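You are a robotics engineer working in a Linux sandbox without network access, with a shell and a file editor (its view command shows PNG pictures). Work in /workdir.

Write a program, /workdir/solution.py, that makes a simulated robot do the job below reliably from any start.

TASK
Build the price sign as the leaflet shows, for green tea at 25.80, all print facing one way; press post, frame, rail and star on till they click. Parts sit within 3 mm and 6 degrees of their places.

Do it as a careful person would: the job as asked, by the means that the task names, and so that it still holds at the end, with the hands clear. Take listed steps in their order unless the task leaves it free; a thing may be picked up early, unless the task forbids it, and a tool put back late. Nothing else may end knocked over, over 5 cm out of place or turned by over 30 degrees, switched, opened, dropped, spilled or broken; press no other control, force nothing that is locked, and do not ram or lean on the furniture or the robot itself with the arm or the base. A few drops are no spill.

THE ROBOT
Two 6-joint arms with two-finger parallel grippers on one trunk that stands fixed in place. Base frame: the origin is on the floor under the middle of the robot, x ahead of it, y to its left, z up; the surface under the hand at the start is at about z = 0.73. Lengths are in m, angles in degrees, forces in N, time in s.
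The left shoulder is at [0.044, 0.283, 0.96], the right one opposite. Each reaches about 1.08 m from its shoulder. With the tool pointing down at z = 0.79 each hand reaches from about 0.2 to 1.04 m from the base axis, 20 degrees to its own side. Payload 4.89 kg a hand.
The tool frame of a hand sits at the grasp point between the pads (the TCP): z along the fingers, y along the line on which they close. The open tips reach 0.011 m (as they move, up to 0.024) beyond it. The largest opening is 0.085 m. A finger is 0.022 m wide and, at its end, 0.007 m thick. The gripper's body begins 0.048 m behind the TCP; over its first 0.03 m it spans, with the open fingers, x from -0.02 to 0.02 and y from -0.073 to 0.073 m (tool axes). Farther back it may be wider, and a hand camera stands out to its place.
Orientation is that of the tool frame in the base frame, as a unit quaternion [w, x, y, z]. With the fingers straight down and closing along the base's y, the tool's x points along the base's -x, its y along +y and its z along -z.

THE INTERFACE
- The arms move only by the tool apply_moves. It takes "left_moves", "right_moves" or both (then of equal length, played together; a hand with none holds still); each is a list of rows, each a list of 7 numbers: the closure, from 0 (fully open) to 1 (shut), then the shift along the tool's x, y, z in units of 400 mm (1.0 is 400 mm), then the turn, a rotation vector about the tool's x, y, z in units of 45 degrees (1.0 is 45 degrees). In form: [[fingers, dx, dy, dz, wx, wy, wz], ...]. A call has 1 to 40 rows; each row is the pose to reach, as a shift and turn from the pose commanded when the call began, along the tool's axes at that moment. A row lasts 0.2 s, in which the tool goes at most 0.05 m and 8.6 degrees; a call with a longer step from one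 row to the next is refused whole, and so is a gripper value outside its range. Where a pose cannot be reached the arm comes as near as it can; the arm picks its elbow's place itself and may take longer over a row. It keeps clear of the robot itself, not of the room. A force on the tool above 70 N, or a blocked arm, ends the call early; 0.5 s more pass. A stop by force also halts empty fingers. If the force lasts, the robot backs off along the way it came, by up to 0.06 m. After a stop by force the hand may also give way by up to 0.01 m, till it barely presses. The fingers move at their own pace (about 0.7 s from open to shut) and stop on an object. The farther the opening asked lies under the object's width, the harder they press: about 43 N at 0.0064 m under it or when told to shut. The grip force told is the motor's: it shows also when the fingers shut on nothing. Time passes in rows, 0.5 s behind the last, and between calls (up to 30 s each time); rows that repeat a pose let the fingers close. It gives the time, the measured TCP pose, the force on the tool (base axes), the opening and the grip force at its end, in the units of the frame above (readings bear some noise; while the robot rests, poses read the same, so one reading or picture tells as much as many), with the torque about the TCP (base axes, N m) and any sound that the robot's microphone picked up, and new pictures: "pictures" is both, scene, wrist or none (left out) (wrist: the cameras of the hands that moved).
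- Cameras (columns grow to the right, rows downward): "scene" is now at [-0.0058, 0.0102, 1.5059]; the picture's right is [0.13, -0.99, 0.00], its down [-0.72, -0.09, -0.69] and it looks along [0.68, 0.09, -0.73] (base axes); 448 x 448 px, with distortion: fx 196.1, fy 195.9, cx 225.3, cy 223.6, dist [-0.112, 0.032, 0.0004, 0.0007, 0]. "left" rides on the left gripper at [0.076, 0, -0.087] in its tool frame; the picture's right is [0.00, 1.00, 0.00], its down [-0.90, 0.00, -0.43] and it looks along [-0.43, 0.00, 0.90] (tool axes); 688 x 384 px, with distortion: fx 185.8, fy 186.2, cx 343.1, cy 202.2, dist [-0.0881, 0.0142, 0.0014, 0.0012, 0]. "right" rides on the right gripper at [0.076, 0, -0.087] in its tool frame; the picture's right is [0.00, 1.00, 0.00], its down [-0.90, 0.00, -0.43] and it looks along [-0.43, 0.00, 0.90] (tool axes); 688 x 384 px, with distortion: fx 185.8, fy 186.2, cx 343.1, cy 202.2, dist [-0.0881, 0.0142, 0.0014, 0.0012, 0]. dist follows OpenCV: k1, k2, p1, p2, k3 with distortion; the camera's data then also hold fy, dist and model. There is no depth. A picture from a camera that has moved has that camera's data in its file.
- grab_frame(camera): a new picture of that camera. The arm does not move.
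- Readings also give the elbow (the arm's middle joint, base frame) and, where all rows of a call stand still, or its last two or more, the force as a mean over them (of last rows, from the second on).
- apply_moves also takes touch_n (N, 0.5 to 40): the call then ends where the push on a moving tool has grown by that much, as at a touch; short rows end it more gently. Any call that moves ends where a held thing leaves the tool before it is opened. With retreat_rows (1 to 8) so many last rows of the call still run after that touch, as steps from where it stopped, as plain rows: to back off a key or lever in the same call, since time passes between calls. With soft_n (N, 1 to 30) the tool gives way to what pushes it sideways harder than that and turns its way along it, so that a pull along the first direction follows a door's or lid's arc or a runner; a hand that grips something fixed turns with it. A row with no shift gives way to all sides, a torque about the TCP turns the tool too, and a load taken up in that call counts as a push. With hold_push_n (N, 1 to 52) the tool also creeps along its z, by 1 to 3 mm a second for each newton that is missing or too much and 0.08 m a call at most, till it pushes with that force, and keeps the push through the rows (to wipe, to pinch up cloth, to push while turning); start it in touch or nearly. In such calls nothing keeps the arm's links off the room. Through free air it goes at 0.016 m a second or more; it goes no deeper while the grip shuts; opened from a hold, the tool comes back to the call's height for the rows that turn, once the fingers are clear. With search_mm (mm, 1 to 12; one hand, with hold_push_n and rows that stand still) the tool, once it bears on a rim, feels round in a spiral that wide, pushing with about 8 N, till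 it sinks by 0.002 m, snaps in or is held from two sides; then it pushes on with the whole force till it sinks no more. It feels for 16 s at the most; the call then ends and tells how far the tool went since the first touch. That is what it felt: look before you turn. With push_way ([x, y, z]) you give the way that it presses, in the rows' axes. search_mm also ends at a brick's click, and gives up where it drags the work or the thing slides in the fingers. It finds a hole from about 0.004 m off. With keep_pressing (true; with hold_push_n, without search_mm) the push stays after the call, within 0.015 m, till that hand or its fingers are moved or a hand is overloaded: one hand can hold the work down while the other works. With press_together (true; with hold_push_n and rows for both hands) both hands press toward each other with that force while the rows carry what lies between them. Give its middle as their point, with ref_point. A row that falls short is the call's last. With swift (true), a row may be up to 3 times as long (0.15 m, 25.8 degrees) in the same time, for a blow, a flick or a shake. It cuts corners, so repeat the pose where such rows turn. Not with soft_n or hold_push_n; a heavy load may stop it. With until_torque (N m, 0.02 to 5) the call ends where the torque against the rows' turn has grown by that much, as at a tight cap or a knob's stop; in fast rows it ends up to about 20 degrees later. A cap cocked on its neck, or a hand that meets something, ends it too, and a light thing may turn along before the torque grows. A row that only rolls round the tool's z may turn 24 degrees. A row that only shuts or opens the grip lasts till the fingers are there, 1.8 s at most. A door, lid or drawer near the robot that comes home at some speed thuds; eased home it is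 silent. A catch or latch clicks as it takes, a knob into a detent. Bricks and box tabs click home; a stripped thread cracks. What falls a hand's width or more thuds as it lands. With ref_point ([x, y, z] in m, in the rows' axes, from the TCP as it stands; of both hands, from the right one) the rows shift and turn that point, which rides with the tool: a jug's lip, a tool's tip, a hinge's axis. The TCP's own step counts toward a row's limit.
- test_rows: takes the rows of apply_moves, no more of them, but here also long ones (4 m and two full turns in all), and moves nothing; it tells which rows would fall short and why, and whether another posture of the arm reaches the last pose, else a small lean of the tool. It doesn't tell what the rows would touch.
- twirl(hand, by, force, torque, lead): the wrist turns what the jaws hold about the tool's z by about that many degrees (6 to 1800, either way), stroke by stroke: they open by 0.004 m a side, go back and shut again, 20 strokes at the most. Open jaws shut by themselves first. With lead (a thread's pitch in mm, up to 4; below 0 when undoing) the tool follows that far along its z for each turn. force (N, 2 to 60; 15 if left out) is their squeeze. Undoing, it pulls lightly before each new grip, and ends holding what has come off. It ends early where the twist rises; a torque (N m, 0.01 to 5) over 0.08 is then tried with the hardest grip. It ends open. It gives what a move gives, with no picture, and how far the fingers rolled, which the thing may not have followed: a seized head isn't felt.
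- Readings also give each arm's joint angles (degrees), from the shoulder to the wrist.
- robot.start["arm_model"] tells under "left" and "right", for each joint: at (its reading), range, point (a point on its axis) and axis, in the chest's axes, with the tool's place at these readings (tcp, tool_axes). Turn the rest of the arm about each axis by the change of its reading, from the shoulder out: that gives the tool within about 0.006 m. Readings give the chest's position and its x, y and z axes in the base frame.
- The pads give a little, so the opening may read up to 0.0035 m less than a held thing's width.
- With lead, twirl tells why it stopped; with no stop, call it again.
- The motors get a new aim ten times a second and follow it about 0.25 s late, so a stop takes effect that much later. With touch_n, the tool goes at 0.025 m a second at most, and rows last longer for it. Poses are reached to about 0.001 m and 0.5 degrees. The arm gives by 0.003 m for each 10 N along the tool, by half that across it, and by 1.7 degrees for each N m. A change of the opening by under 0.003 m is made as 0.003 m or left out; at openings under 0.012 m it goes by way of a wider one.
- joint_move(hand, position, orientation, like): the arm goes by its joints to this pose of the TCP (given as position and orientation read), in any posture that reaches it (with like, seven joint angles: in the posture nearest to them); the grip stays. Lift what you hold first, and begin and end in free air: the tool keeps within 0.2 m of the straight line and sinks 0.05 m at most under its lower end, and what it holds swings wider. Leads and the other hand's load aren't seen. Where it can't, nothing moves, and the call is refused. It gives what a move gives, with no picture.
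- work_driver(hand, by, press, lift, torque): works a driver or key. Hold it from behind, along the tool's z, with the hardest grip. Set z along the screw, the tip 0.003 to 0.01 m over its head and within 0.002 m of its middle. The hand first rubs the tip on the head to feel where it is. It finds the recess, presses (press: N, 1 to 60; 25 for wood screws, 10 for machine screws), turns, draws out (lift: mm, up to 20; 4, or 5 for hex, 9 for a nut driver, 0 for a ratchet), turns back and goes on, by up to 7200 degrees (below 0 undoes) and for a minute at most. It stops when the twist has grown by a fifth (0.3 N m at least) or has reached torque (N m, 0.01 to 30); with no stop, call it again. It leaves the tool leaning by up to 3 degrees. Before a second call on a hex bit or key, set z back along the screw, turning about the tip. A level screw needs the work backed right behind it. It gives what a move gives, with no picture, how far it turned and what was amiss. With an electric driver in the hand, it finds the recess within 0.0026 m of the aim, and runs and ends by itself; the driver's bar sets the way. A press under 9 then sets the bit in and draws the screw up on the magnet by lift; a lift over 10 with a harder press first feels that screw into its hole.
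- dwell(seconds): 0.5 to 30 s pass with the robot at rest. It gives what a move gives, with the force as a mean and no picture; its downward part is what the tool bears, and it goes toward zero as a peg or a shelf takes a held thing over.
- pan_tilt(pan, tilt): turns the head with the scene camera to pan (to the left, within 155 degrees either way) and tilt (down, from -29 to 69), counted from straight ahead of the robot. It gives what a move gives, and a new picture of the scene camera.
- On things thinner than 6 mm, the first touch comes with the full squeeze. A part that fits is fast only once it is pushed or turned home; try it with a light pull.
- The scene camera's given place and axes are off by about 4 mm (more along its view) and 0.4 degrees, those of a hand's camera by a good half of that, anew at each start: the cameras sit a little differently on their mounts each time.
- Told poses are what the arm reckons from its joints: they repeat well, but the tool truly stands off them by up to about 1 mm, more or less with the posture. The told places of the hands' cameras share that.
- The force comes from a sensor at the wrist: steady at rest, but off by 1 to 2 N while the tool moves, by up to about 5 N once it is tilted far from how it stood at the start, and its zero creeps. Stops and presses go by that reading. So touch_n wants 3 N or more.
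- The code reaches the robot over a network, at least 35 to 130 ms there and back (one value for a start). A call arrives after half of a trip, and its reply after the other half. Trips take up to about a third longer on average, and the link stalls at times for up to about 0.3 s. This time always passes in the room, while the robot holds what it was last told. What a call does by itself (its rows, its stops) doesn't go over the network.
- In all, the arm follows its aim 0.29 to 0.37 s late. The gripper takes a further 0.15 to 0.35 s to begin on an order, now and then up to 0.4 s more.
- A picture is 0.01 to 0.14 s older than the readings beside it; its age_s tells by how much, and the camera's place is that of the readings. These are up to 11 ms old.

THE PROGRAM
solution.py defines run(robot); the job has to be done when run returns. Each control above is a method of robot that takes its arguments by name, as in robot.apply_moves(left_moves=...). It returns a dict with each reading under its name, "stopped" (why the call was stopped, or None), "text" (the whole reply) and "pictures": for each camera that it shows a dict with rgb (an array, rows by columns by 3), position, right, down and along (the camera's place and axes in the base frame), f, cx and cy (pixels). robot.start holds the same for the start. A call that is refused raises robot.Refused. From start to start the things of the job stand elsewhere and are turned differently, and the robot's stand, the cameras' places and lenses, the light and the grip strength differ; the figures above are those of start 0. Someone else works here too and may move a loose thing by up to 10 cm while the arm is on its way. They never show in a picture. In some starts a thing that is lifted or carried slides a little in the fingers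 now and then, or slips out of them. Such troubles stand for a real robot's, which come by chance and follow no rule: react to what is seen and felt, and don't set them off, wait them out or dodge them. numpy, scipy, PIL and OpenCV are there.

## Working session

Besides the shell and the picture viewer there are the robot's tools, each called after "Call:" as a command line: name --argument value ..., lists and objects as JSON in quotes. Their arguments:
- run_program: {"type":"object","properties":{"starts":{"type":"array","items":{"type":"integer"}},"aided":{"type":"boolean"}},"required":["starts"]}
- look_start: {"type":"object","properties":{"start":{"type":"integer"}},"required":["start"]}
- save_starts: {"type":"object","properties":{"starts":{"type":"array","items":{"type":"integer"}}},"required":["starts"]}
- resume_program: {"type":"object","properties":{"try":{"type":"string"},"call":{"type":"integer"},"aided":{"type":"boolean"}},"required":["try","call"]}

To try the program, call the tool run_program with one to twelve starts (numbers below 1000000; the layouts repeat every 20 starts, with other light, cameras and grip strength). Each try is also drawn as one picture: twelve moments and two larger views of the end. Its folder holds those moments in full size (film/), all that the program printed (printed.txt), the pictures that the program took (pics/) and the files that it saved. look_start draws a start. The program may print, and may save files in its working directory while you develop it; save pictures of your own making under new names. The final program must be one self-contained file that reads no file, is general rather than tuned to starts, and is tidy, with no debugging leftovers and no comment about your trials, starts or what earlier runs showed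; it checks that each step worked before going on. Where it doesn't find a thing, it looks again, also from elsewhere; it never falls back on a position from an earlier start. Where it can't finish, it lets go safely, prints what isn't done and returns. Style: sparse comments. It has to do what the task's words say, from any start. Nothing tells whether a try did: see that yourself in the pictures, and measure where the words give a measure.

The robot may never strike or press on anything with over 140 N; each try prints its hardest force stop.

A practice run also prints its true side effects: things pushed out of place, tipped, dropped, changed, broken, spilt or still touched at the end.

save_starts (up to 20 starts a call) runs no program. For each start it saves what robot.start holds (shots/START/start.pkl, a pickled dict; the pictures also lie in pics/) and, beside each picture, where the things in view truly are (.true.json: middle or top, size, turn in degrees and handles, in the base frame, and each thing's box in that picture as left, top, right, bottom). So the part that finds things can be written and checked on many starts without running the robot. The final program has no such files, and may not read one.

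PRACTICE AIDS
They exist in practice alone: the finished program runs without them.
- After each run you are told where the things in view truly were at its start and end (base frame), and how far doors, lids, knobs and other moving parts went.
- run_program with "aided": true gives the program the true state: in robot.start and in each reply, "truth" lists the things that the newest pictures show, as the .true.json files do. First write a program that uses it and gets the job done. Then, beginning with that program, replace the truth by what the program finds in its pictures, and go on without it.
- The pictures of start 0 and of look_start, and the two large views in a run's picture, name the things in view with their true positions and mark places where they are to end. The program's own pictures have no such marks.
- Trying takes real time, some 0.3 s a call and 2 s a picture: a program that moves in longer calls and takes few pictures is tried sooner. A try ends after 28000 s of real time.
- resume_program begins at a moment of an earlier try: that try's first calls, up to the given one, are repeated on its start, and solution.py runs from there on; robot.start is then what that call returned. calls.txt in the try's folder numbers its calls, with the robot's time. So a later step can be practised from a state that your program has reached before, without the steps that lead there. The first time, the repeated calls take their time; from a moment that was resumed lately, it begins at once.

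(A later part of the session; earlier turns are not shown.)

Call:
run_program --starts '[110,111,112,113,114,115,116,117,118,119]'

```text
start 110: the program ran to its end; ended at 630 s after 368 calls; force stops 0; side effects: none; picture: runs/034_start110/film.png
truly, at the start (base frame, m): sign foot middle [0.662, 0.047, 0.746], turned -68.0 degrees; figure eight tile middle [0.562, -0.135, 0.768], turned -94.0 degrees; point tile middle [0.554, -0.243, 0.768], turned -94.0 degrees; figure two tile middle [0.55, -0.297, 0.768], turned -94.0 degrees; figure zero tile middle [0.616, -0.16, 0.79], turned -94.0 degrees; white currency tile middle [0.612, -0.218, 0.79], turned -94.0 degrees; figure five tile middle [0.603, -0.334, 0.79], turned -94.0 degrees; green tea card middle [0.641, 0.342, 0.766], turned -96.0 degrees; sign post middle [0.712, -0.381, 0.74], turned 161.0 degrees; sign frame middle [0.743, 0.324, 0.813], turned -88.0 degrees; top rail middle [0.519, 0.299, 0.743], turned -94.0 degrees; orange star middle [0.742, -0.277, 0.772], turned -77.0 degrees; figure nine tile middle [0.608, -0.276, 0.79], turned -94.0 degrees; figure six tile middle [0.546, -0.351, 0.768], turned -94.0 degrees; post rack middle [0.735, -0.243, 0.742], turned -77.0 degrees; tile rack middle [0.582, -0.245, 0.752], turned -94.0 degrees
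truly, at the end (base frame, m): sign foot middle [0.45, 0.033, 0.746], turned -180.0 degrees; figure eight tile middle [0.438, 0.048, 0.856], turned -180.0 degrees; point tile middle [0.469, 0.049, 0.856], turned -180.0 degrees; figure two tile middle [0.544, 0.049, 0.856], turned -180.0 degrees; figure zero tile middle [0.395, 0.049, 0.856], turned -179.0 degrees; white currency tile middle [0.354, 0.048, 0.856], turned -179.0 degrees; figure five tile middle [0.501, 0.049, 0.856], turned -180.0 degrees; green tea card middle [0.45, 0.018, 0.918], turned -180.0 degrees; sign post middle [0.45, 0.033, 0.779], turned 0.0 degrees; sign frame middle [0.45, 0.033, 0.874], turned -180.0 degrees; top rail middle [0.45, 0.019, 0.953], turned -180.0 degrees; orange star middle [0.45, 0.019, 0.987], turned -180.0 degrees; figure six tile middle [0.546, -0.351, 0.768], turned -94.0 degrees; peach tea card middle [0.592, 0.347, 0.766], turned -96.0 degrees; figure nine tile middle [0.607, -0.276, 0.79], turned -94.0 degrees; figure three tile middle [0.557, -0.189, 0.768], turned -94.0 degrees

start 111: the program ran to its end; ended at 757 s after 421 calls; force stops 0; side effects: none; picture: runs/034_start111/film.png
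truly, at the start (base frame, m): sign foot middle [0.552, 0.017, 0.746], turned 148.0 degrees; figure eight tile middle [0.613, -0.163, 0.768], turned -89.0 degrees; point tile middle [0.616, -0.271, 0.768], turned -89.0 degrees; figure two tile middle [0.617, -0.325, 0.768], turned -89.0 degrees; figure zero tile middle [0.67, -0.182, 0.79], turned -89.0 degrees; white currency tile middle [0.671, -0.24, 0.79], turned -89.0 degrees; figure five tile middle [0.674, -0.356, 0.79], turned -89.0 degrees; green tea card middle [0.633, 0.303, 0.766], turned -95.0 degrees; sign post middle [0.813, -0.275, 0.74], turned -65.0 degrees; sign frame middle [0.723, 0.309, 0.813], turned -88.0 degrees; top rail middle [0.524, 0.294, 0.743], turned -86.0 degrees; orange star middle [0.745, -0.25, 0.772], turned -90.0 degrees; figure nine tile middle [0.673, -0.298, 0.79], turned -89.0 degrees; peach tea card middle [0.583, 0.307, 0.766], turned -95.0 degrees; figure three tile middle [0.614, -0.217, 0.768], turned -89.0 degrees; figure six tile middle [0.619, -0.379, 0.768], turned -89.0 degrees
truly, at the end (base frame, m): sign foot middle [0.452, 0.009, 0.746], turned 180.0 degrees; figure eight tile middle [0.441, 0.025, 0.856], turned -180.0 degrees; point tile middle [0.473, 0.025, 0.856], turned -180.0 degrees; figure two tile middle [0.546, 0.025, 0.856], turned -180.0 degrees; figure zero tile middle [0.398, 0.025, 0.856], turned -179.0 degrees; white currency tile middle [0.356, 0.025, 0.856], turned -180.0 degrees; figure five tile middle [0.503, 0.025, 0.856], turned -180.0 degrees; green tea card middle [0.452, -0.006, 0.918], turned -180.0 degrees; sign post middle [0.452, 0.009, 0.779], turned 180.0 degrees; sign frame middle [0.452, 0.009, 0.874], turned -180.0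 degrees; top rail middle [0.452, -0.005, 0.953], turned 0.0 degrees; orange star middle [0.452, -0.005, 0.987], turned -180.0 degrees; peach tea card middle [0.583, 0.307, 0.766], turned -95.0 degrees; figure six tile middle [0.618, -0.379, 0.768], turned -89.0 degrees; figure nine tile middle [0.672, -0.298, 0.79], turned -89.0 degrees; card rack middle [0.608, 0.305, 0.742], turned -95.0 degrees

start 112: the program ran to its end; ended at 826 s after 453 calls; force stops 0; side effects: none; picture: runs/034_start112/film.png
truly, at the start (base frame, m): sign foot middle [0.657, -0.044, 0.746], turned 100.0 degrees; figure eight tile middle [0.534, -0.218, 0.768], turned -84.0 degrees; point tile middle [0.545, -0.325, 0.768], turned -84.0 degrees; figure two tile middle [0.55, -0.379, 0.768], turned -84.0 degrees; figure zero tile middle [0.592, -0.233, 0.79], turned -84.0 degrees; white currency tile middle [0.598, -0.291, 0.79], turned -84.0 degrees; figure five tile middle [0.609, -0.406, 0.79], turned -84.0 degrees; green tea card middle [0.582, 0.295, 0.766], turned -90.0 degrees; sign post middle [0.543, 0.059, 0.74], turned 109.0 degrees; sign frame middle [0.764, 0.303, 0.803], turned 9.0 degrees; top rail middle [0.473, 0.179, 0.743], turned -85.0 degrees; orange star middle [0.695, -0.309, 0.772], turned -93.0 degrees; figure nine tile middle [0.603, -0.348, 0.79], turned -84.0 degrees; figure three tile middle [0.539, -0.271, 0.768], turned -84.0 degrees; figure six tile middle [0.556, -0.433, 0.768], turned -84.0 degrees; tile rack middle [0.573, -0.322, 0.752], turned -84.0 degrees
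truly, at the end (base frame, m): sign foot middle [0.38, -0.07, 0.746], turned 180.0 degrees; figure eight tile middle [0.369, -0.054, 0.856], turned 180.0 degrees; point tile middle [0.401, -0.054, 0.856], turned 180.0 degrees; figure two tile middle [0.474, -0.054, 0.856], turned 180.0 degrees; figure zero tile middle [0.326, -0.054, 0.856], turned 180.0 degrees; white currency tile middle [0.284, -0.054, 0.856], turned -180.0 degrees; figure five tile middle [0.432, -0.054, 0.856], turned 180.0 degrees; green tea card middle [0.38, -0.084, 0.918], turned 180.0 degrees; sign post middle [0.38, -0.07, 0.779], turned -1.0 degrees; sign frame middle [0.38, -0.07, 0.874], turned 180.0 degrees; top rail middle [0.38, -0.084, 0.953], turned 0.0 degrees; orange star middle [0.38, -0.084, 0.987], turned 180.0 degrees; figure six tile middle [0.554, -0.433, 0.768], turned -84.0 degrees; peach tea card middle [0.532, 0.295, 0.766], turned -90.0 degrees; figure nine tile middle [0.601, -0.349, 0.79], turned -84.0 degrees; figure three tile middle [0.536, -0.272, 0.768], turned -84.0 degrees

start 113: the program ran to its end; ended at 1149 s after 602 calls; force stops 0; side effects: none; picture: runs/034_start113/film.png
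truly, at the start (base frame, m): sign foot middle [0.779, 0.028, 0.746], turned -179.0 degrees; figure eight tile middle [0.638, -0.184, 0.768], turned -76.0 degrees; point tile middle [0.664, -0.289, 0.768], turned -76.0 degrees; figure two tile middle [0.677, -0.341, 0.768], turned -76.0 degrees; figure zero tile middle [0.697, -0.191, 0.79], turned -76.0 degrees; white currency tile middle [0.711, -0.247, 0.79], turned -76.0 degrees; figure five tile middle [0.739, -0.36, 0.79], turned -76.0 degrees; green tea card middle [0.743, 0.281, 0.766], turned -85.0 degrees; sign post middle [0.628, -0.05, 0.74], turned 70.0 degrees; sign frame middle [0.848, 0.29, 0.813], turned -98.0 degrees; top rail middle [0.625, 0.248, 0.743], turned -84.0 degrees; orange star middle [0.839, -0.335, 0.772], turned -89.0 degrees; peach tea card middle [0.694, 0.277, 0.766], turned -85.0 degrees; figure three tile middle [0.651, -0.236, 0.768], turned -76.0 degrees; figure nine tile middle [0.725, -0.303, 0.79], turned -76.0 degrees; card rack middle [0.718, 0.279, 0.742], turned -85.0 degrees
truly, at the end (base frame, m): sign foot middle [0.457, 0.045, 0.746], turned 179.0 degrees; figure eight tile middle [0.447, 0.061, 0.856], turned 179.0 degrees; point tile middle [0.477, 0.061, 0.856], turned 179.0 degrees; figure two tile middle [0.551, 0.06, 0.856], turned 179.0 degrees; figure zero tile middle [0.404, 0.062, 0.856], turned 179.0 degrees; white currency tile middle [0.362, 0.062, 0.856], turned 179.0 degrees; figure five tile middle [0.508, 0.061, 0.856], turned 179.0 degrees; green tea card middle [0.457, 0.031, 0.918], turned 179.0 degrees; sign post middle [0.457, 0.045, 0.779], turned -1.0 degrees; sign frame middle [0.457, 0.045, 0.874], turned 179.0 degrees; top rail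 middle [0.713, 0.0, 0.744], turned -180.0 degrees; orange star middle [0.839, -0.335, 0.772], turned -89.0 degrees; figure six tile middle [0.688, -0.394, 0.768], turned -76.0 degrees; figure three tile middle [0.65, -0.236, 0.768], turned -76.0 degrees; figure nine tile middle [0.724, -0.304, 0.79], turned -76.0 degrees; peach tea card middle [0.694, 0.277, 0.766], turned -85.0 degrees
Stopped: the rail does not go in. Not fitted: rail, star.

start 114: the program ran to its end; ended at 611 s after 367 calls; force stops 0; side effects: none; picture: runs/034_start114/film.png
truly, at the start (base frame, m): sign foot middle [0.637, 0.041, 0.746], turned 14.0 degrees; figure eight tile middle [0.657, -0.132, 0.768], turned -113.0 degrees; point tile middle [0.614, -0.231, 0.768], turned -113.0 degrees; figure two tile middle [0.593, -0.28, 0.768], turned -113.0 degrees; figure zero tile middle [0.7, -0.173, 0.79], turned -113.0 degrees; white currency tile middle [0.677, -0.226, 0.79], turned -113.0 degrees; figure five tile middle [0.631, -0.333, 0.79], turned -113.0 degrees; green tea card middle [0.678, 0.325, 0.766], turned -91.0 degrees; sign post middle [0.849, -0.041, 0.74], turned -99.0 degrees; sign frame middle [0.768, 0.343, 0.813], turned -87.0 degrees; top rail middle [0.569, 0.37, 0.743], turned -89.0 degrees; orange star middle [0.795, -0.2, 0.772], turned -90.0 degrees; figure nine tile middle [0.654, -0.28, 0.79], turned -113.0 degrees; figure six tile middle [0.571, -0.33, 0.768], turned -113.0 degrees; figure three tile middle [0.635, -0.181, 0.768], turned -113.0 degrees; tile rack middle [0.64, -0.242, 0.752], turned -113.0 degrees
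truly, at the end (base frame, m): sign foot middle [0.448, 0.02, 0.746], turned -180.0 degrees; figure eight tile middle [0.436, 0.036, 0.856], turned -180.0 degrees; point tile middle [0.467, 0.036, 0.856], turned -180.0 degrees; figure two tile middle [0.541, 0.036, 0.856], turned -180.0 degrees; figure zero tile middle [0.393, 0.036, 0.856], turned -180.0 degrees; white currency tile middle [0.352, 0.036, 0.856], turned -180.0 degrees; figure five tile middle [0.499, 0.036, 0.856], turned -180.0 degrees; green tea card middle [0.448, 0.006, 0.918], turned -180.0 degrees; sign post middle [0.448, 0.02, 0.779], turned 0.0 degrees; sign frame middle [0.448, 0.02, 0.874], turned -180.0 degrees; top rail middle [0.448, 0.006, 0.953], turned -180.0 degrees; orange star middle [0.448, 0.006, 0.987], turned -180.0 degrees; figure six tile middle [0.57, -0.329, 0.768], turned -113.0 degrees; peach tea card middle [0.628, 0.325, 0.766], turned -91.0 degrees; figure nine tile middle [0.653, -0.279, 0.79], turned -113.0 degrees; card rack middle [0.653, 0.325, 0.742], turned -91.0 degrees

start 115: the program ran to its end; ended at 637 s after 366 calls; force stops 0; side effects: none; picture: runs/034_start115/film.png
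truly, at the start (base frame, m): sign foot middle [0.738, 0.117, 0.746], turned -119.0 degrees; figure eight tile middle [0.69, -0.072, 0.768], turned -85.0 degrees; point tile middle [0.7, -0.18, 0.768], turned -85.0 degrees; figure two tile middle [0.705, -0.233, 0.768], turned -85.0 degrees; figure zero tile middle [0.747, -0.088, 0.79], turned -85.0 degrees; white currency tile middle [0.753, -0.146, 0.79], turned -85.0 degrees; figure five tile middle [0.764, -0.261, 0.79], turned -85.0 degrees; green tea card middle [0.758, 0.365, 0.766], turned -84.0 degrees; sign post middle [0.672, 0.205, 0.74], turned -169.0 degrees; sign frame middle [0.927, 0.429, 0.803], turned -163.0 degrees; top rail middle [0.618, 0.392, 0.743], turned -82.0 degrees; orange star middle [0.857, -0.163, 0.772], turned -87.0 degrees; peach tea card middle [0.708, 0.36, 0.766], turned -84.0 degrees; figure three tile middle [0.695, -0.126, 0.768], turned -85.0 degrees; figure six tile middle [0.71, -0.287, 0.768], turned -85.0 degrees; figure nine tile middle [0.758, -0.203, 0.79], turned -85.0 degrees
truly, at the end (base frame, m): sign foot middle [0.469, 0.02, 0.746], turned 180.0 degrees; figure eight tile middle [0.459, 0.036, 0.856], turned 180.0 degrees; point tile middle [0.489, 0.036, 0.856], turned 180.0 degrees; figure two tile middle [0.563, 0.036, 0.856], turned 180.0 degrees; figure zero tile middle [0.415, 0.036, 0.856], turned 180.0 degrees; white currency tile middle [0.374, 0.036, 0.856], turned 180.0 degrees; figure five tile middle [0.52, 0.036, 0.856], turned 180.0 degrees; green tea card middle [0.47, 0.006, 0.918], turned 180.0 degrees; sign post middle [0.469, 0.02, 0.779], turned -1.0 degrees; sign frame middle [0.469, 0.02, 0.874], turned 180.0 degrees; top rail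 middle [0.469, 0.006, 0.953], turned 180.0 degrees; orange star middle [0.469, 0.006, 0.987], turned -180.0 degrees; peach tea card middle [0.708, 0.36, 0.766], turned -84.0 degrees

start 116: the program ran to its end; ended at 655 s after 391 calls; force stops 0; side effects: none; picture: runs/034_start116/film.png
truly, at the start (base frame, m): sign foot middle [0.577, 0.039, 0.746], turned -122.0 degrees; figure eight tile middle [0.524, -0.202, 0.768], turned -81.0 degrees; point tile middle [0.541, -0.309, 0.768], turned -81.0 degrees; figure two tile middle [0.55, -0.362, 0.768], turned -81.0 degrees; figure zero tile middle [0.583, -0.214, 0.79], turned -81.0 degrees; white currency tile middle [0.592, -0.272, 0.79], turned -81.0 degrees; figure five tile middle [0.61, -0.386, 0.79], turned -81.0 degrees; green tea card middle [0.591, 0.32, 0.766], turned -89.0 degrees; sign post middle [0.751, -0.233, 0.74], turned 79.0 degrees; sign frame middle [0.681, 0.3, 0.813], turned -97.0 degrees; top rail middle [0.476, 0.33, 0.743], turned -94.0 degrees; orange star middle [0.695, -0.25, 0.772], turned -90.0 degrees; figure nine tile middle [0.601, -0.329, 0.79], turned -81.0 degrees; figure three tile middle [0.533, -0.256, 0.768], turned -81.0 degrees; tile rack middle [0.569, -0.305, 0.752], turned -81.0 degrees; figure six tile middle [0.558, -0.416, 0.768], turned -81.0 degrees
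truly, at the end (base frame, m): sign foot middle [0.451, 0.022, 0.746], turned -180.0 degrees; figure eight tile middle [0.44, 0.039, 0.856], turned -180.0 degrees; point tile middle [0.471, 0.039, 0.856], turned -180.0 degrees; figure two tile middle [0.545, 0.039, 0.856], turned -180.0 degrees; figure zero tile middle [0.397, 0.038, 0.856], turned -179.0 degrees; white currency tile middle [0.355, 0.038, 0.856], turned -179.0 degrees; figure five tile middle [0.502, 0.039, 0.856], turned -179.0 degrees; green tea card middle [0.452, 0.008, 0.918], turned -180.0 degrees; sign post middle [0.451, 0.022, 0.779], turned 0.0 degrees; sign frame middle [0.451, 0.022, 0.874], turned -180.0 degrees; top rail middle [0.451, 0.008, 0.953], turned -179.0 degrees; orange star middle [0.451, 0.008, 0.987], turned -179.0 degrees; figure six tile middle [0.558, -0.416, 0.768], turned -81.0 degrees; peach tea card middle [0.541, 0.319, 0.766], turned -89.0 degrees; figure nine tile middle [0.601, -0.329, 0.79], turned -81.0 degrees; figure three tile middle [0.532, -0.256, 0.768], turned -81.0 degrees

start 117: the program ran to its end; ended at 875 s after 480 calls; force stops 0; side effects: none; picture: runs/034_start117/film.png
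truly, at the start (base frame, m): sign foot middle [0.646, -0.043, 0.746], turned 31.0 degrees; figure eight tile middle [0.666, -0.238, 0.768], turned -86.0 degrees; point tile middle [0.673, -0.345, 0.768], turned -86.0 degrees; figure two tile middle [0.676, -0.399, 0.768], turned -86.0 degrees; figure zero tile middle [0.724, -0.255, 0.79], turned -86.0 degrees; white currency tile middle [0.727, -0.313, 0.79], turned -86.0 degrees; figure five tile middle [0.734, -0.429, 0.79], turned -86.0 degrees; green tea card middle [0.754, 0.263, 0.766], turned -85.0 degrees; sign post middle [0.848, -0.386, 0.74], turned 141.0 degrees; sign frame middle [0.828, -0.003, 0.803], turned 100.0 degrees; top rail middle [0.628, 0.23, 0.743], turned -92.0 degrees; orange star middle [0.853, -0.286, 0.772], turned -86.0 degrees; figure six tile middle [0.68, -0.453, 0.768], turned -86.0 degrees; peach tea card middle [0.704, 0.258, 0.766], turned -85.0 degrees; figure nine tile middle [0.731, -0.371, 0.79], turned -86.0 degrees; figure three tile middle [0.67, -0.291, 0.768], turned -86.0 degrees
truly, at the end (base frame, m): sign foot middle [0.455, -0.04, 0.746], turned -180.0 degrees; figure eight tile middle [0.444, -0.024, 0.856], turned -180.0 degrees; point tile middle [0.475, -0.024, 0.856], turned -180.0 degrees; figure two tile middle [0.549, -0.023, 0.856], turned -180.0 degrees; figure zero tile middle [0.4, -0.024, 0.856], turned -180.0 degrees; white currency tile middle [0.359, -0.024, 0.856], turned -179.0 degrees; figure five tile middle [0.506, -0.024, 0.856], turned -180.0 degrees; green tea card middle [0.455, -0.054, 0.918], turned -179.0 degrees; sign post middle [0.455, -0.04, 0.779], turned 90.0 degrees; sign frame middle [0.455, -0.04, 0.874], turned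 -180.0 degrees; top rail middle [0.455, -0.054, 0.953], turned 0.0 degrees; orange star middle [0.455, -0.054, 0.987], turned -180.0 degrees; figure six tile middle [0.678, -0.453, 0.768], turned -87.0 degrees; figure three tile middle [0.669, -0.291, 0.768], turned -87.0 degrees; figure nine tile middle [0.73, -0.371, 0.79], turned -87.0 degrees

start 118: the program ran to its end; ended at 688 s after 403 calls; force stops 0; side effects: none; picture: runs/034_start118/film.png
truly, at the start (base frame, m): sign foot middle [0.711, 0.01, 0.746], turned 58.0 degrees; figure eight tile middle [0.612, -0.167, 0.768], turned -89.0 degrees; point tile middle [0.614, -0.275, 0.768], turned -89.0 degrees; figure two tile middle [0.615, -0.329, 0.768], turned -89.0 degrees; figure zero tile middle [0.668, -0.186, 0.79], turned -89.0 degrees; white currency tile middle [0.669, -0.244, 0.79], turned -89.0 degrees; figure five tile middle [0.672, -0.36, 0.79], turned -89.0 degrees; green tea card middle [0.7, 0.31, 0.766], turned -84.0 degrees; sign post middle [0.76, -0.234, 0.75], turned -171.0 degrees; sign frame middle [0.793, 0.263, 0.813], turned -93.0 degrees; top rail middle [0.578, 0.22, 0.743], turned -94.0 degrees; orange star middle [0.792, -0.254, 0.772], turned -95.0 degrees; figure six tile middle [0.617, -0.383, 0.768], turned -89.0 degrees; figure nine tile middle [0.671, -0.302, 0.79], turned -89.0 degrees; figure three tile middle [0.613, -0.221, 0.768], turned -89.0 degrees; tile rack middle [0.642, -0.274, 0.752], turned -89.0 degrees
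truly, at the end (base frame, m): sign foot middle [0.415, -0.042, 0.746], turned -180.0 degrees; figure eight tile middle [0.404, -0.026, 0.856], turned -180.0 degrees; point tile middle [0.436, -0.025, 0.856], turned -180.0 degrees; figure two tile middle [0.509, -0.026, 0.856], turned 180.0 degrees; figure zero tile middle [0.361, -0.026, 0.856], turned -180.0 degrees; white currency tile middle [0.319, -0.026, 0.856], turned -180.0 degrees; figure five tile middle [0.467, -0.026, 0.856], turned -180.0 degrees; green tea card middle [0.416, -0.056, 0.918], turned -180.0 degrees; sign post middle [0.415, -0.042, 0.779], turned 0.0 degrees; sign frame middle [0.415, -0.042, 0.874], turned -180.0 degrees; top rail middle [0.415, -0.056, 0.953], turned 0.0 degrees; orange star middle [0.415, -0.056, 0.987], turned -180.0 degrees; figure six tile middle [0.617, -0.383, 0.768], turned -89.0 degrees; figure nine tile middle [0.671, -0.302, 0.79], turned -89.0 degrees; peach tea card middle [0.65, 0.305, 0.766], turned -84.0 degrees; figure three tile middle [0.613, -0.221, 0.768], turned -89.0 degrees

start 119: the program ran to its end; ended at 626 s after 366 calls; force stops 0; side effects: none; picture: runs/034_start119/film.png
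truly, at the start (base frame, m): sign foot middle [0.593, 0.038, 0.746], turned -150.0 degrees; figure eight tile middle [0.522, -0.146, 0.768], turned -84.0 degrees; point tile middle [0.532, -0.253, 0.768], turned -84.0 degrees; figure two tile middle [0.538, -0.307, 0.768], turned -84.0 degrees; figure zero tile middle [0.58, -0.161, 0.79], turned -84.0 degrees; white currency tile middle [0.585, -0.219, 0.79], turned -84.0 degrees; figure five tile middle [0.597, -0.334, 0.79], turned -84.0 degrees; green tea card middle [0.596, 0.328, 0.766], turned -86.0 degrees; sign post middle [0.465, -0.109, 0.74], turned -10.0 degrees; sign frame middle [0.773, 0.298, 0.803], turned 5.0 degrees; top rail middle [0.468, 0.305, 0.743], turned -78.0 degrees; orange star middle [0.686, -0.265, 0.772], turned -86.0 degrees; figure nine tile middle [0.591, -0.277, 0.79], turned -84.0 degrees; figure three tile middle [0.527, -0.2, 0.768], turned -84.0 degrees; figure six tile middle [0.543, -0.361, 0.768], turned -84.0 degrees; tile rack middle [0.56, -0.25, 0.752], turned -84.0 degrees
truly, at the end (base frame, m): sign foot middle [0.45, 0.039, 0.746], turned 180.0 degrees; figure eight tile middle [0.439, 0.056, 0.856], turned 179.0 degrees; point tile middle [0.469, 0.055, 0.856], turned 179.0 degrees; figure two tile middle [0.544, 0.054, 0.856], turned 179.0 degrees; figure zero tile middle [0.396, 0.056, 0.856], turned 180.0 degrees; white currency tile middle [0.354, 0.057, 0.856], turned 180.0 degrees; figure five tile middle [0.501, 0.055, 0.856], turned 179.0 degrees; green tea card middle [0.45, 0.025, 0.918], turned 179.0 degrees; sign post middle [0.45, 0.039, 0.779], turned -1.0 degrees; sign frame middle [0.45, 0.039, 0.874], turned 179.0 degrees; top rail middle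 [0.45, 0.025, 0.953], turned -1.0 degrees; orange star middle [0.45, 0.025, 0.987], turned 179.0 degrees; figure six tile middle [0.533, -0.36, 0.768], turned -86.0 degrees; peach tea card middle [0.546, 0.325, 0.766], turned -86.0 degrees; figure nine tile middle [0.582, -0.277, 0.79], turned -86.0 degrees; figure three tile middle [0.521, -0.199, 0.768], turned -86.0 degrees
```

```bash
cd /workdir && cp solution.py solution_034.py && cat picmap.py; cat probe.py; ls runs/034_start113/pics | sed -n 1,400p | tr '\n' ' '; awk '{print $1,$2,$4}' runs/034_start113/calls.txt | sed -n 300,420p | tr '\n' ';'
```

```text
# picmap.py run c0 c1 [crop] : montage of the pictures a try took between two calls
import sys,glob,os,cv2,numpy as np
run,c0,c1=sys.argv[1],int(sys.argv[2]),int(sys.argv[3])
calls=[int(l.split()[0]) for l in open(f'runs/{run}/calls.txt') if 'grab_frame' in l]
fs=sorted((f for f in glob.glob(f'runs/{run}/pics/*.png') if '/000_' not in f),key=lambda f:int(os.path.basename(f).split('_')[0]))
ims=[]
for c,f in zip(calls,fs):
    if c0<=c<=c1:
        im=cv2.imread(f)[0:384,94:594]; im=(255*(im/255.)**0.7).astype(np.uint8)
        cv2.putText(im,'%d %s'%(c,os.path.basename(f)),(4,18),0,0.6,(0,255,255),2); ims.append(im); print(c,f)
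while len(ims)%3: ims.append(np.zeros_like(ims[0]))
cv2.imwrite('v/a.png',np.vstack([np.hstack(ims[i:i+3]) for i in range(0,len(ims),3)]))
import numpy as np
def show(robot,tag,r):
    print(tag,{k:r.get(k) for k in ('left_position','left_orientation','left_contact_force','left_moment','left_width','heard','stopped')})
    for t in robot.grab_frame(camera='right').get('truth') or []:
        if t['name'] in ('top rail','sign frame','green tea card','sign foot'): print('   ',{k:v for k,v in t.items() if k!='box'})
def run(robot):
    show(robot,'start',robot.start)
    for f in (15,22,32,42,50):
        r=robot.apply_moves(left_moves=[[1,0,0,0,0,0,0]]*4,hold_push_n=f,push_way=[0,0,1]); show(robot,f,r)
    r=robot.apply_moves(left_moves=[[0.6,0,0,0,0,0,0]]); show(robot,'open',r)
    r=robot.apply_moves(left_moves=[[0.6,0,0,-0.1,0,0,0]]*2); show(robot,'up',r)
000_left.json 000_left.png 000_right.json 000_right.png 000_scene.json 000_scene.png 003_scene.json 003_scene.png 005_left.json 005_left.png 007_left.json 007_left.png 010_left.json 010_left.png 014_right.json 014_right.png 016_right.json 016_right.png 018_right.json 018_right.png 023_left.json 023_left.png 027_left.json 027_left.png 043_left.json 043_left.png 045_left.json 045_left.png 049_left.json 049_left.png 051_left.json 051_left.png 055_right.json 055_right.png 058_right.json 058_right.png 062_right.json 062_right.png 064_right.json 064_right.png 068_right.json 068_right.png 070_right.json 070_right.png 073_right.json 073_right.png 077_right.json 077_right.png 085_right.json 085_right.png 086_left.json 086_left.png 089_right.json 089_right.png 090_left.json 090_left.png 094_right.json 094_right.png 095_left.json 095_left.png 105_left.json 105_left.png 108_left.json 108_left.png 111_left.json 111_left.png 122_left.json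 122_left.png 123_right.json 123_right.png 126_left.json 126_left.png 127_right.json 127_right.png 139_right.json 139_right.png 141_right.json 141_right.png 144_right.json 144_right.png 155_right.json 155_right.png 156_left.json 156_left.png 159_right.json 159_right.png 160_left.json 160_left.png 168_left.json 168_left.png 171_right.json 171_right.png 175_right.json 175_right.png 183_right.json 183_right.png 184_left.json 184_left.png 187_right.json 187_right.png 188_left.json 188_left.png 195_left.json 195_left.png 199_right.json 199_right.png 202_right.json 202_right.png 210_right.json 210_right.png 211_left.json 211_left.png 214_right.json 214_right.png 215_left.json 215_left.png 223_left.json 223_left.png 226_right.json 226_right.png 229_right.json 229_right.png 237_right.json 237_right.png 238_left.json 238_left.png 241_right.json 241_right.png 242_left.json 242_left.png 250_left.json 250_left.png 253_right.json 253_right.png 256_right.json 256_right.png 264_right.json 264_right.png 265_left.json 265_left.png 268_right.json 268_right.png 269_left.json 269_left.png 276_left.json 276_left.png 279_right.json 279_right.png 283_right.json 283_right.png 290_right.json 290_right.png 291_left.json 291_left.png 294_right.json 294_right.png 295_left.json 295_left.png 298_right.json 298_right.png 299_left.json 299_left.png 307_left.json 307_left.png 309_left.json 309_left.png 312_left.json 312_left.png 322_left.json 322_left.png 323_right.json 323_right.png 326_left.json 326_left.png 327_right.json 327_right.png 334_right.json 334_right.png 338_left.json 338_left.png 341_left.json 341_left.png 351_left.json 351_left.png 352_right.json 352_right.png 354_right.json 354_right.png 365_right.json 365_right.png 366_left.json 366_left.png 368_left.json 368_left.png 378_left.json 378_left.png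 379_right.json 379_right.png 382_left.json 382_left.png 383_right.json 383_right.png 392_left.json 392_left.png 393_right.json 393_right.png 403_left.json 403_left.png 404_right.json 404_right.png 413_left.json 413_left.png 414_right.json 414_right.png 417_left.json 417_left.png 418_right.json 418_right.png 427_left.json 427_left.png 428_right.json 428_right.png 437_left.json 437_left.png 438_right.json 438_right.png 448_left.json 448_left.png 449_right.json 449_right.png 452_left.json 452_left.png 453_right.json 453_right.png 462_left.json 462_left.png 463_right.json 463_right.png 472_left.json 472_left.png 473_right.json 473_right.png 489_left.json 489_left.png 491_left.json 491_left.png 494_right.json 494_right.png 496_right.json 496_right.png 500_left.json 500_left.png 503_right.json 503_right.png 507_left.json 507_left.png 514_left.json 514_left.png 515_right.json 515_right.png 518_left.json 518_left.png 519_right.json 519_right.png 528_left.json 528_left.png 529_right.json 529_right.png 538_left.json 538_left.png 539_right.json 539_right.png 549_left.json 549_left.png 550_right.json 550_right.png 553_left.json 553_left.png 554_right.json 554_right.png 562_left.json 562_left.png 563_right.json 563_right.png 572_left.json 572_left.png 573_right.json 573_right.png 583_left.json 583_left.png 584_right.json 584_right.png 587_left.json 587_left.png 588_right.json 588_right.png 596_left.json 596_left.png 597_right.json 597_right.png 607_left.json 607_left.png 608_right.json 608_right.png 617_left.json 617_left.png 618_right.json 618_right.png 621_left.json 621_left.png 622_right.json 622_right.png 630_left.json 630_left.png 631_right.json 631_right.png 641_left.json 641_left.png 642_right.json 642_right.png 300 504.4 apply_moves;301 508.3 apply_moves;302 508.4 grab_frame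;303 509.4 apply_moves;304 511.9 apply_moves;305 513.5 apply_moves;306 515.0 apply_moves;307 522.3 apply_moves;308 525.6 apply_moves;309 527.4 apply_moves;310 531.7 apply_moves;311 531.8 grab_frame;312 531.9 grab_frame;313 533.4 apply_moves;314 533.5 grab_frame;315 534.5 apply_moves;316 536.8 apply_moves;317 538.6 apply_moves;318 539.9 apply_moves;319 541.5 apply_moves;320 545.0 apply_moves;321 551.4 apply_moves;322 552.8 apply_moves;323 556.3 apply_moves;324 556.3 grab_frame;325 556.4 grab_frame;326 558.0 apply_moves;327 558.0 grab_frame;328 559.0 apply_moves;329 561.6 apply_moves;330 563.2 apply_moves;331 564.5 apply_moves;332 566.0 apply_moves;333 569.1 apply_moves;334 572.1 apply_moves;335 573.8 apply_moves;336 577.5 apply_moves;337 577.6 grab_frame;338 577.7 grab_frame;339 580.3 apply_moves;340 581.2 apply_moves;341 581.3 grab_frame;342 581.4 grab_frame;343 583.6 apply_moves;344 584.6 apply_moves;345 585.5 apply_moves;346 587.0 apply_moves;347 588.1 apply_moves;348 589.7 apply_moves;349 590.6 apply_moves;350 590.7 grab_frame;351 590.8 grab_frame;352 593.0 apply_moves;353 593.9 apply_moves;354 594.9 apply_moves;355 596.3 apply_moves;356 613.6 apply_moves;357 614.9 apply_moves;358 617.0 apply_moves;359 617.9 apply_moves;360 618.0 grab_frame;361 618.0 grab_frame;362 620.3 apply_moves;363 621.2 apply_moves;364 622.2 apply_moves;365 623.7 apply_moves;366 641.1 apply_moves;367 642.2 apply_moves;368 643.2 apply_moves;369 645.0 apply_moves;370 645.2 grab_frame;371 645.3 grab_frame;372 646.9 apply_moves;373 647.8 apply_moves;374 647.9 grab_frame;375 648.0 grab_frame;376 650.2 apply_moves;377 651.1 apply_moves;378 652.1 apply_moves;379 653.5 apply_moves;380 654.6 apply_moves;381 656.2 apply_moves;382 657.1 apply_moves;383 657.2 grab_frame;384 657.3 grab_frame;385 659.5 apply_moves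;386 660.5 apply_moves;387 661.4 apply_moves;388 662.9 apply_moves;389 680.3 apply_moves;390 681.4 apply_moves;391 683.0 apply_moves;392 683.9 apply_moves;393 684.0 grab_frame;394 684.1 grab_frame;395 686.3 apply_moves;396 687.2 apply_moves;397 688.2 apply_moves;398 689.6 apply_moves;399 707.0 apply_moves;400 708.1 apply_moves;401 709.1 apply_moves;402 712.0 apply_moves;403 712.1 grab_frame;404 712.1 grab_frame;405 713.8 apply_moves;406 714.8 apply_moves;407 714.8 grab_frame;408 714.9 grab_frame;409 717.4 apply_moves;410 718.3 apply_moves;411 719.3 apply_moves;412 720.7 apply_moves;413 721.8 apply_moves;414 723.4 apply_moves;415 724.3 apply_moves;416 724.4 grab_frame;417 724.5 grab_frame;418 727.0 apply_moves;419 727.9 apply_moves;420 728.9 apply_moves;
```

View /workdir/runs/034_start113/film.png

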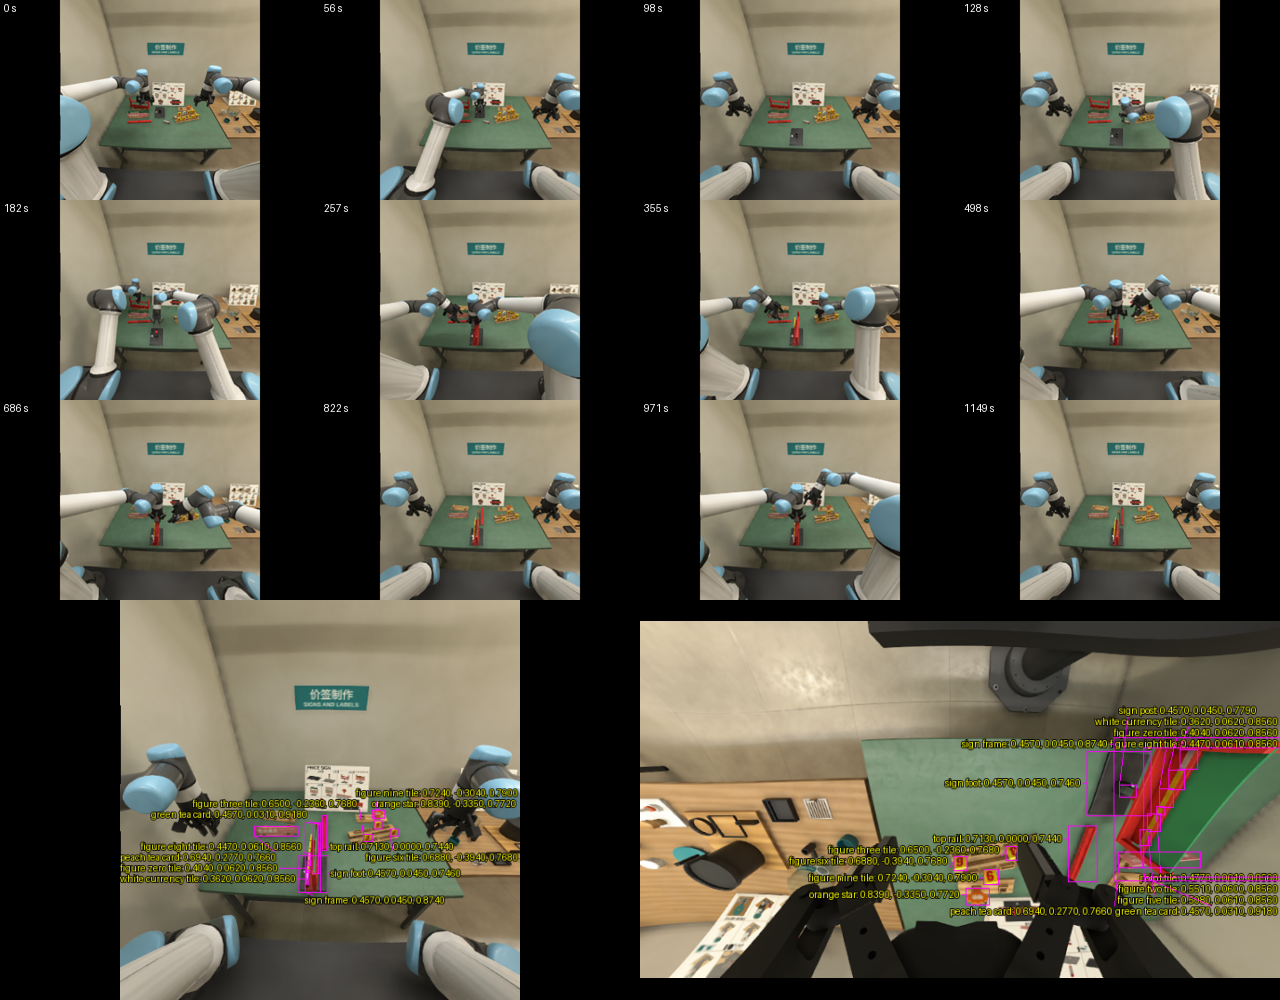

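```bash
cd /workdir && python3 picmap.py 034_start113 296 351
```

```text
296 runs/034_start113/pics/334_right.png
299 runs/034_start113/pics/338_left.png
302 runs/034_start113/pics/341_left.png
311 runs/034_start113/pics/351_left.png
312 runs/034_start113/pics/352_right.png
314 runs/034_start113/pics/354_right.png
324 runs/034_start113/pics/365_right.png
325 runs/034_start113/pics/366_left.png
327 runs/034_start113/pics/368_left.png
337 runs/034_start113/pics/378_left.png
338 runs/034_start113/pics/379_right.png
341 runs/034_start113/pics/382_left.png
342 runs/034_start113/pics/383_right.png
350 runs/034_start113/pics/392_left.png
351 runs/034_start113/pics/393_right.png
```

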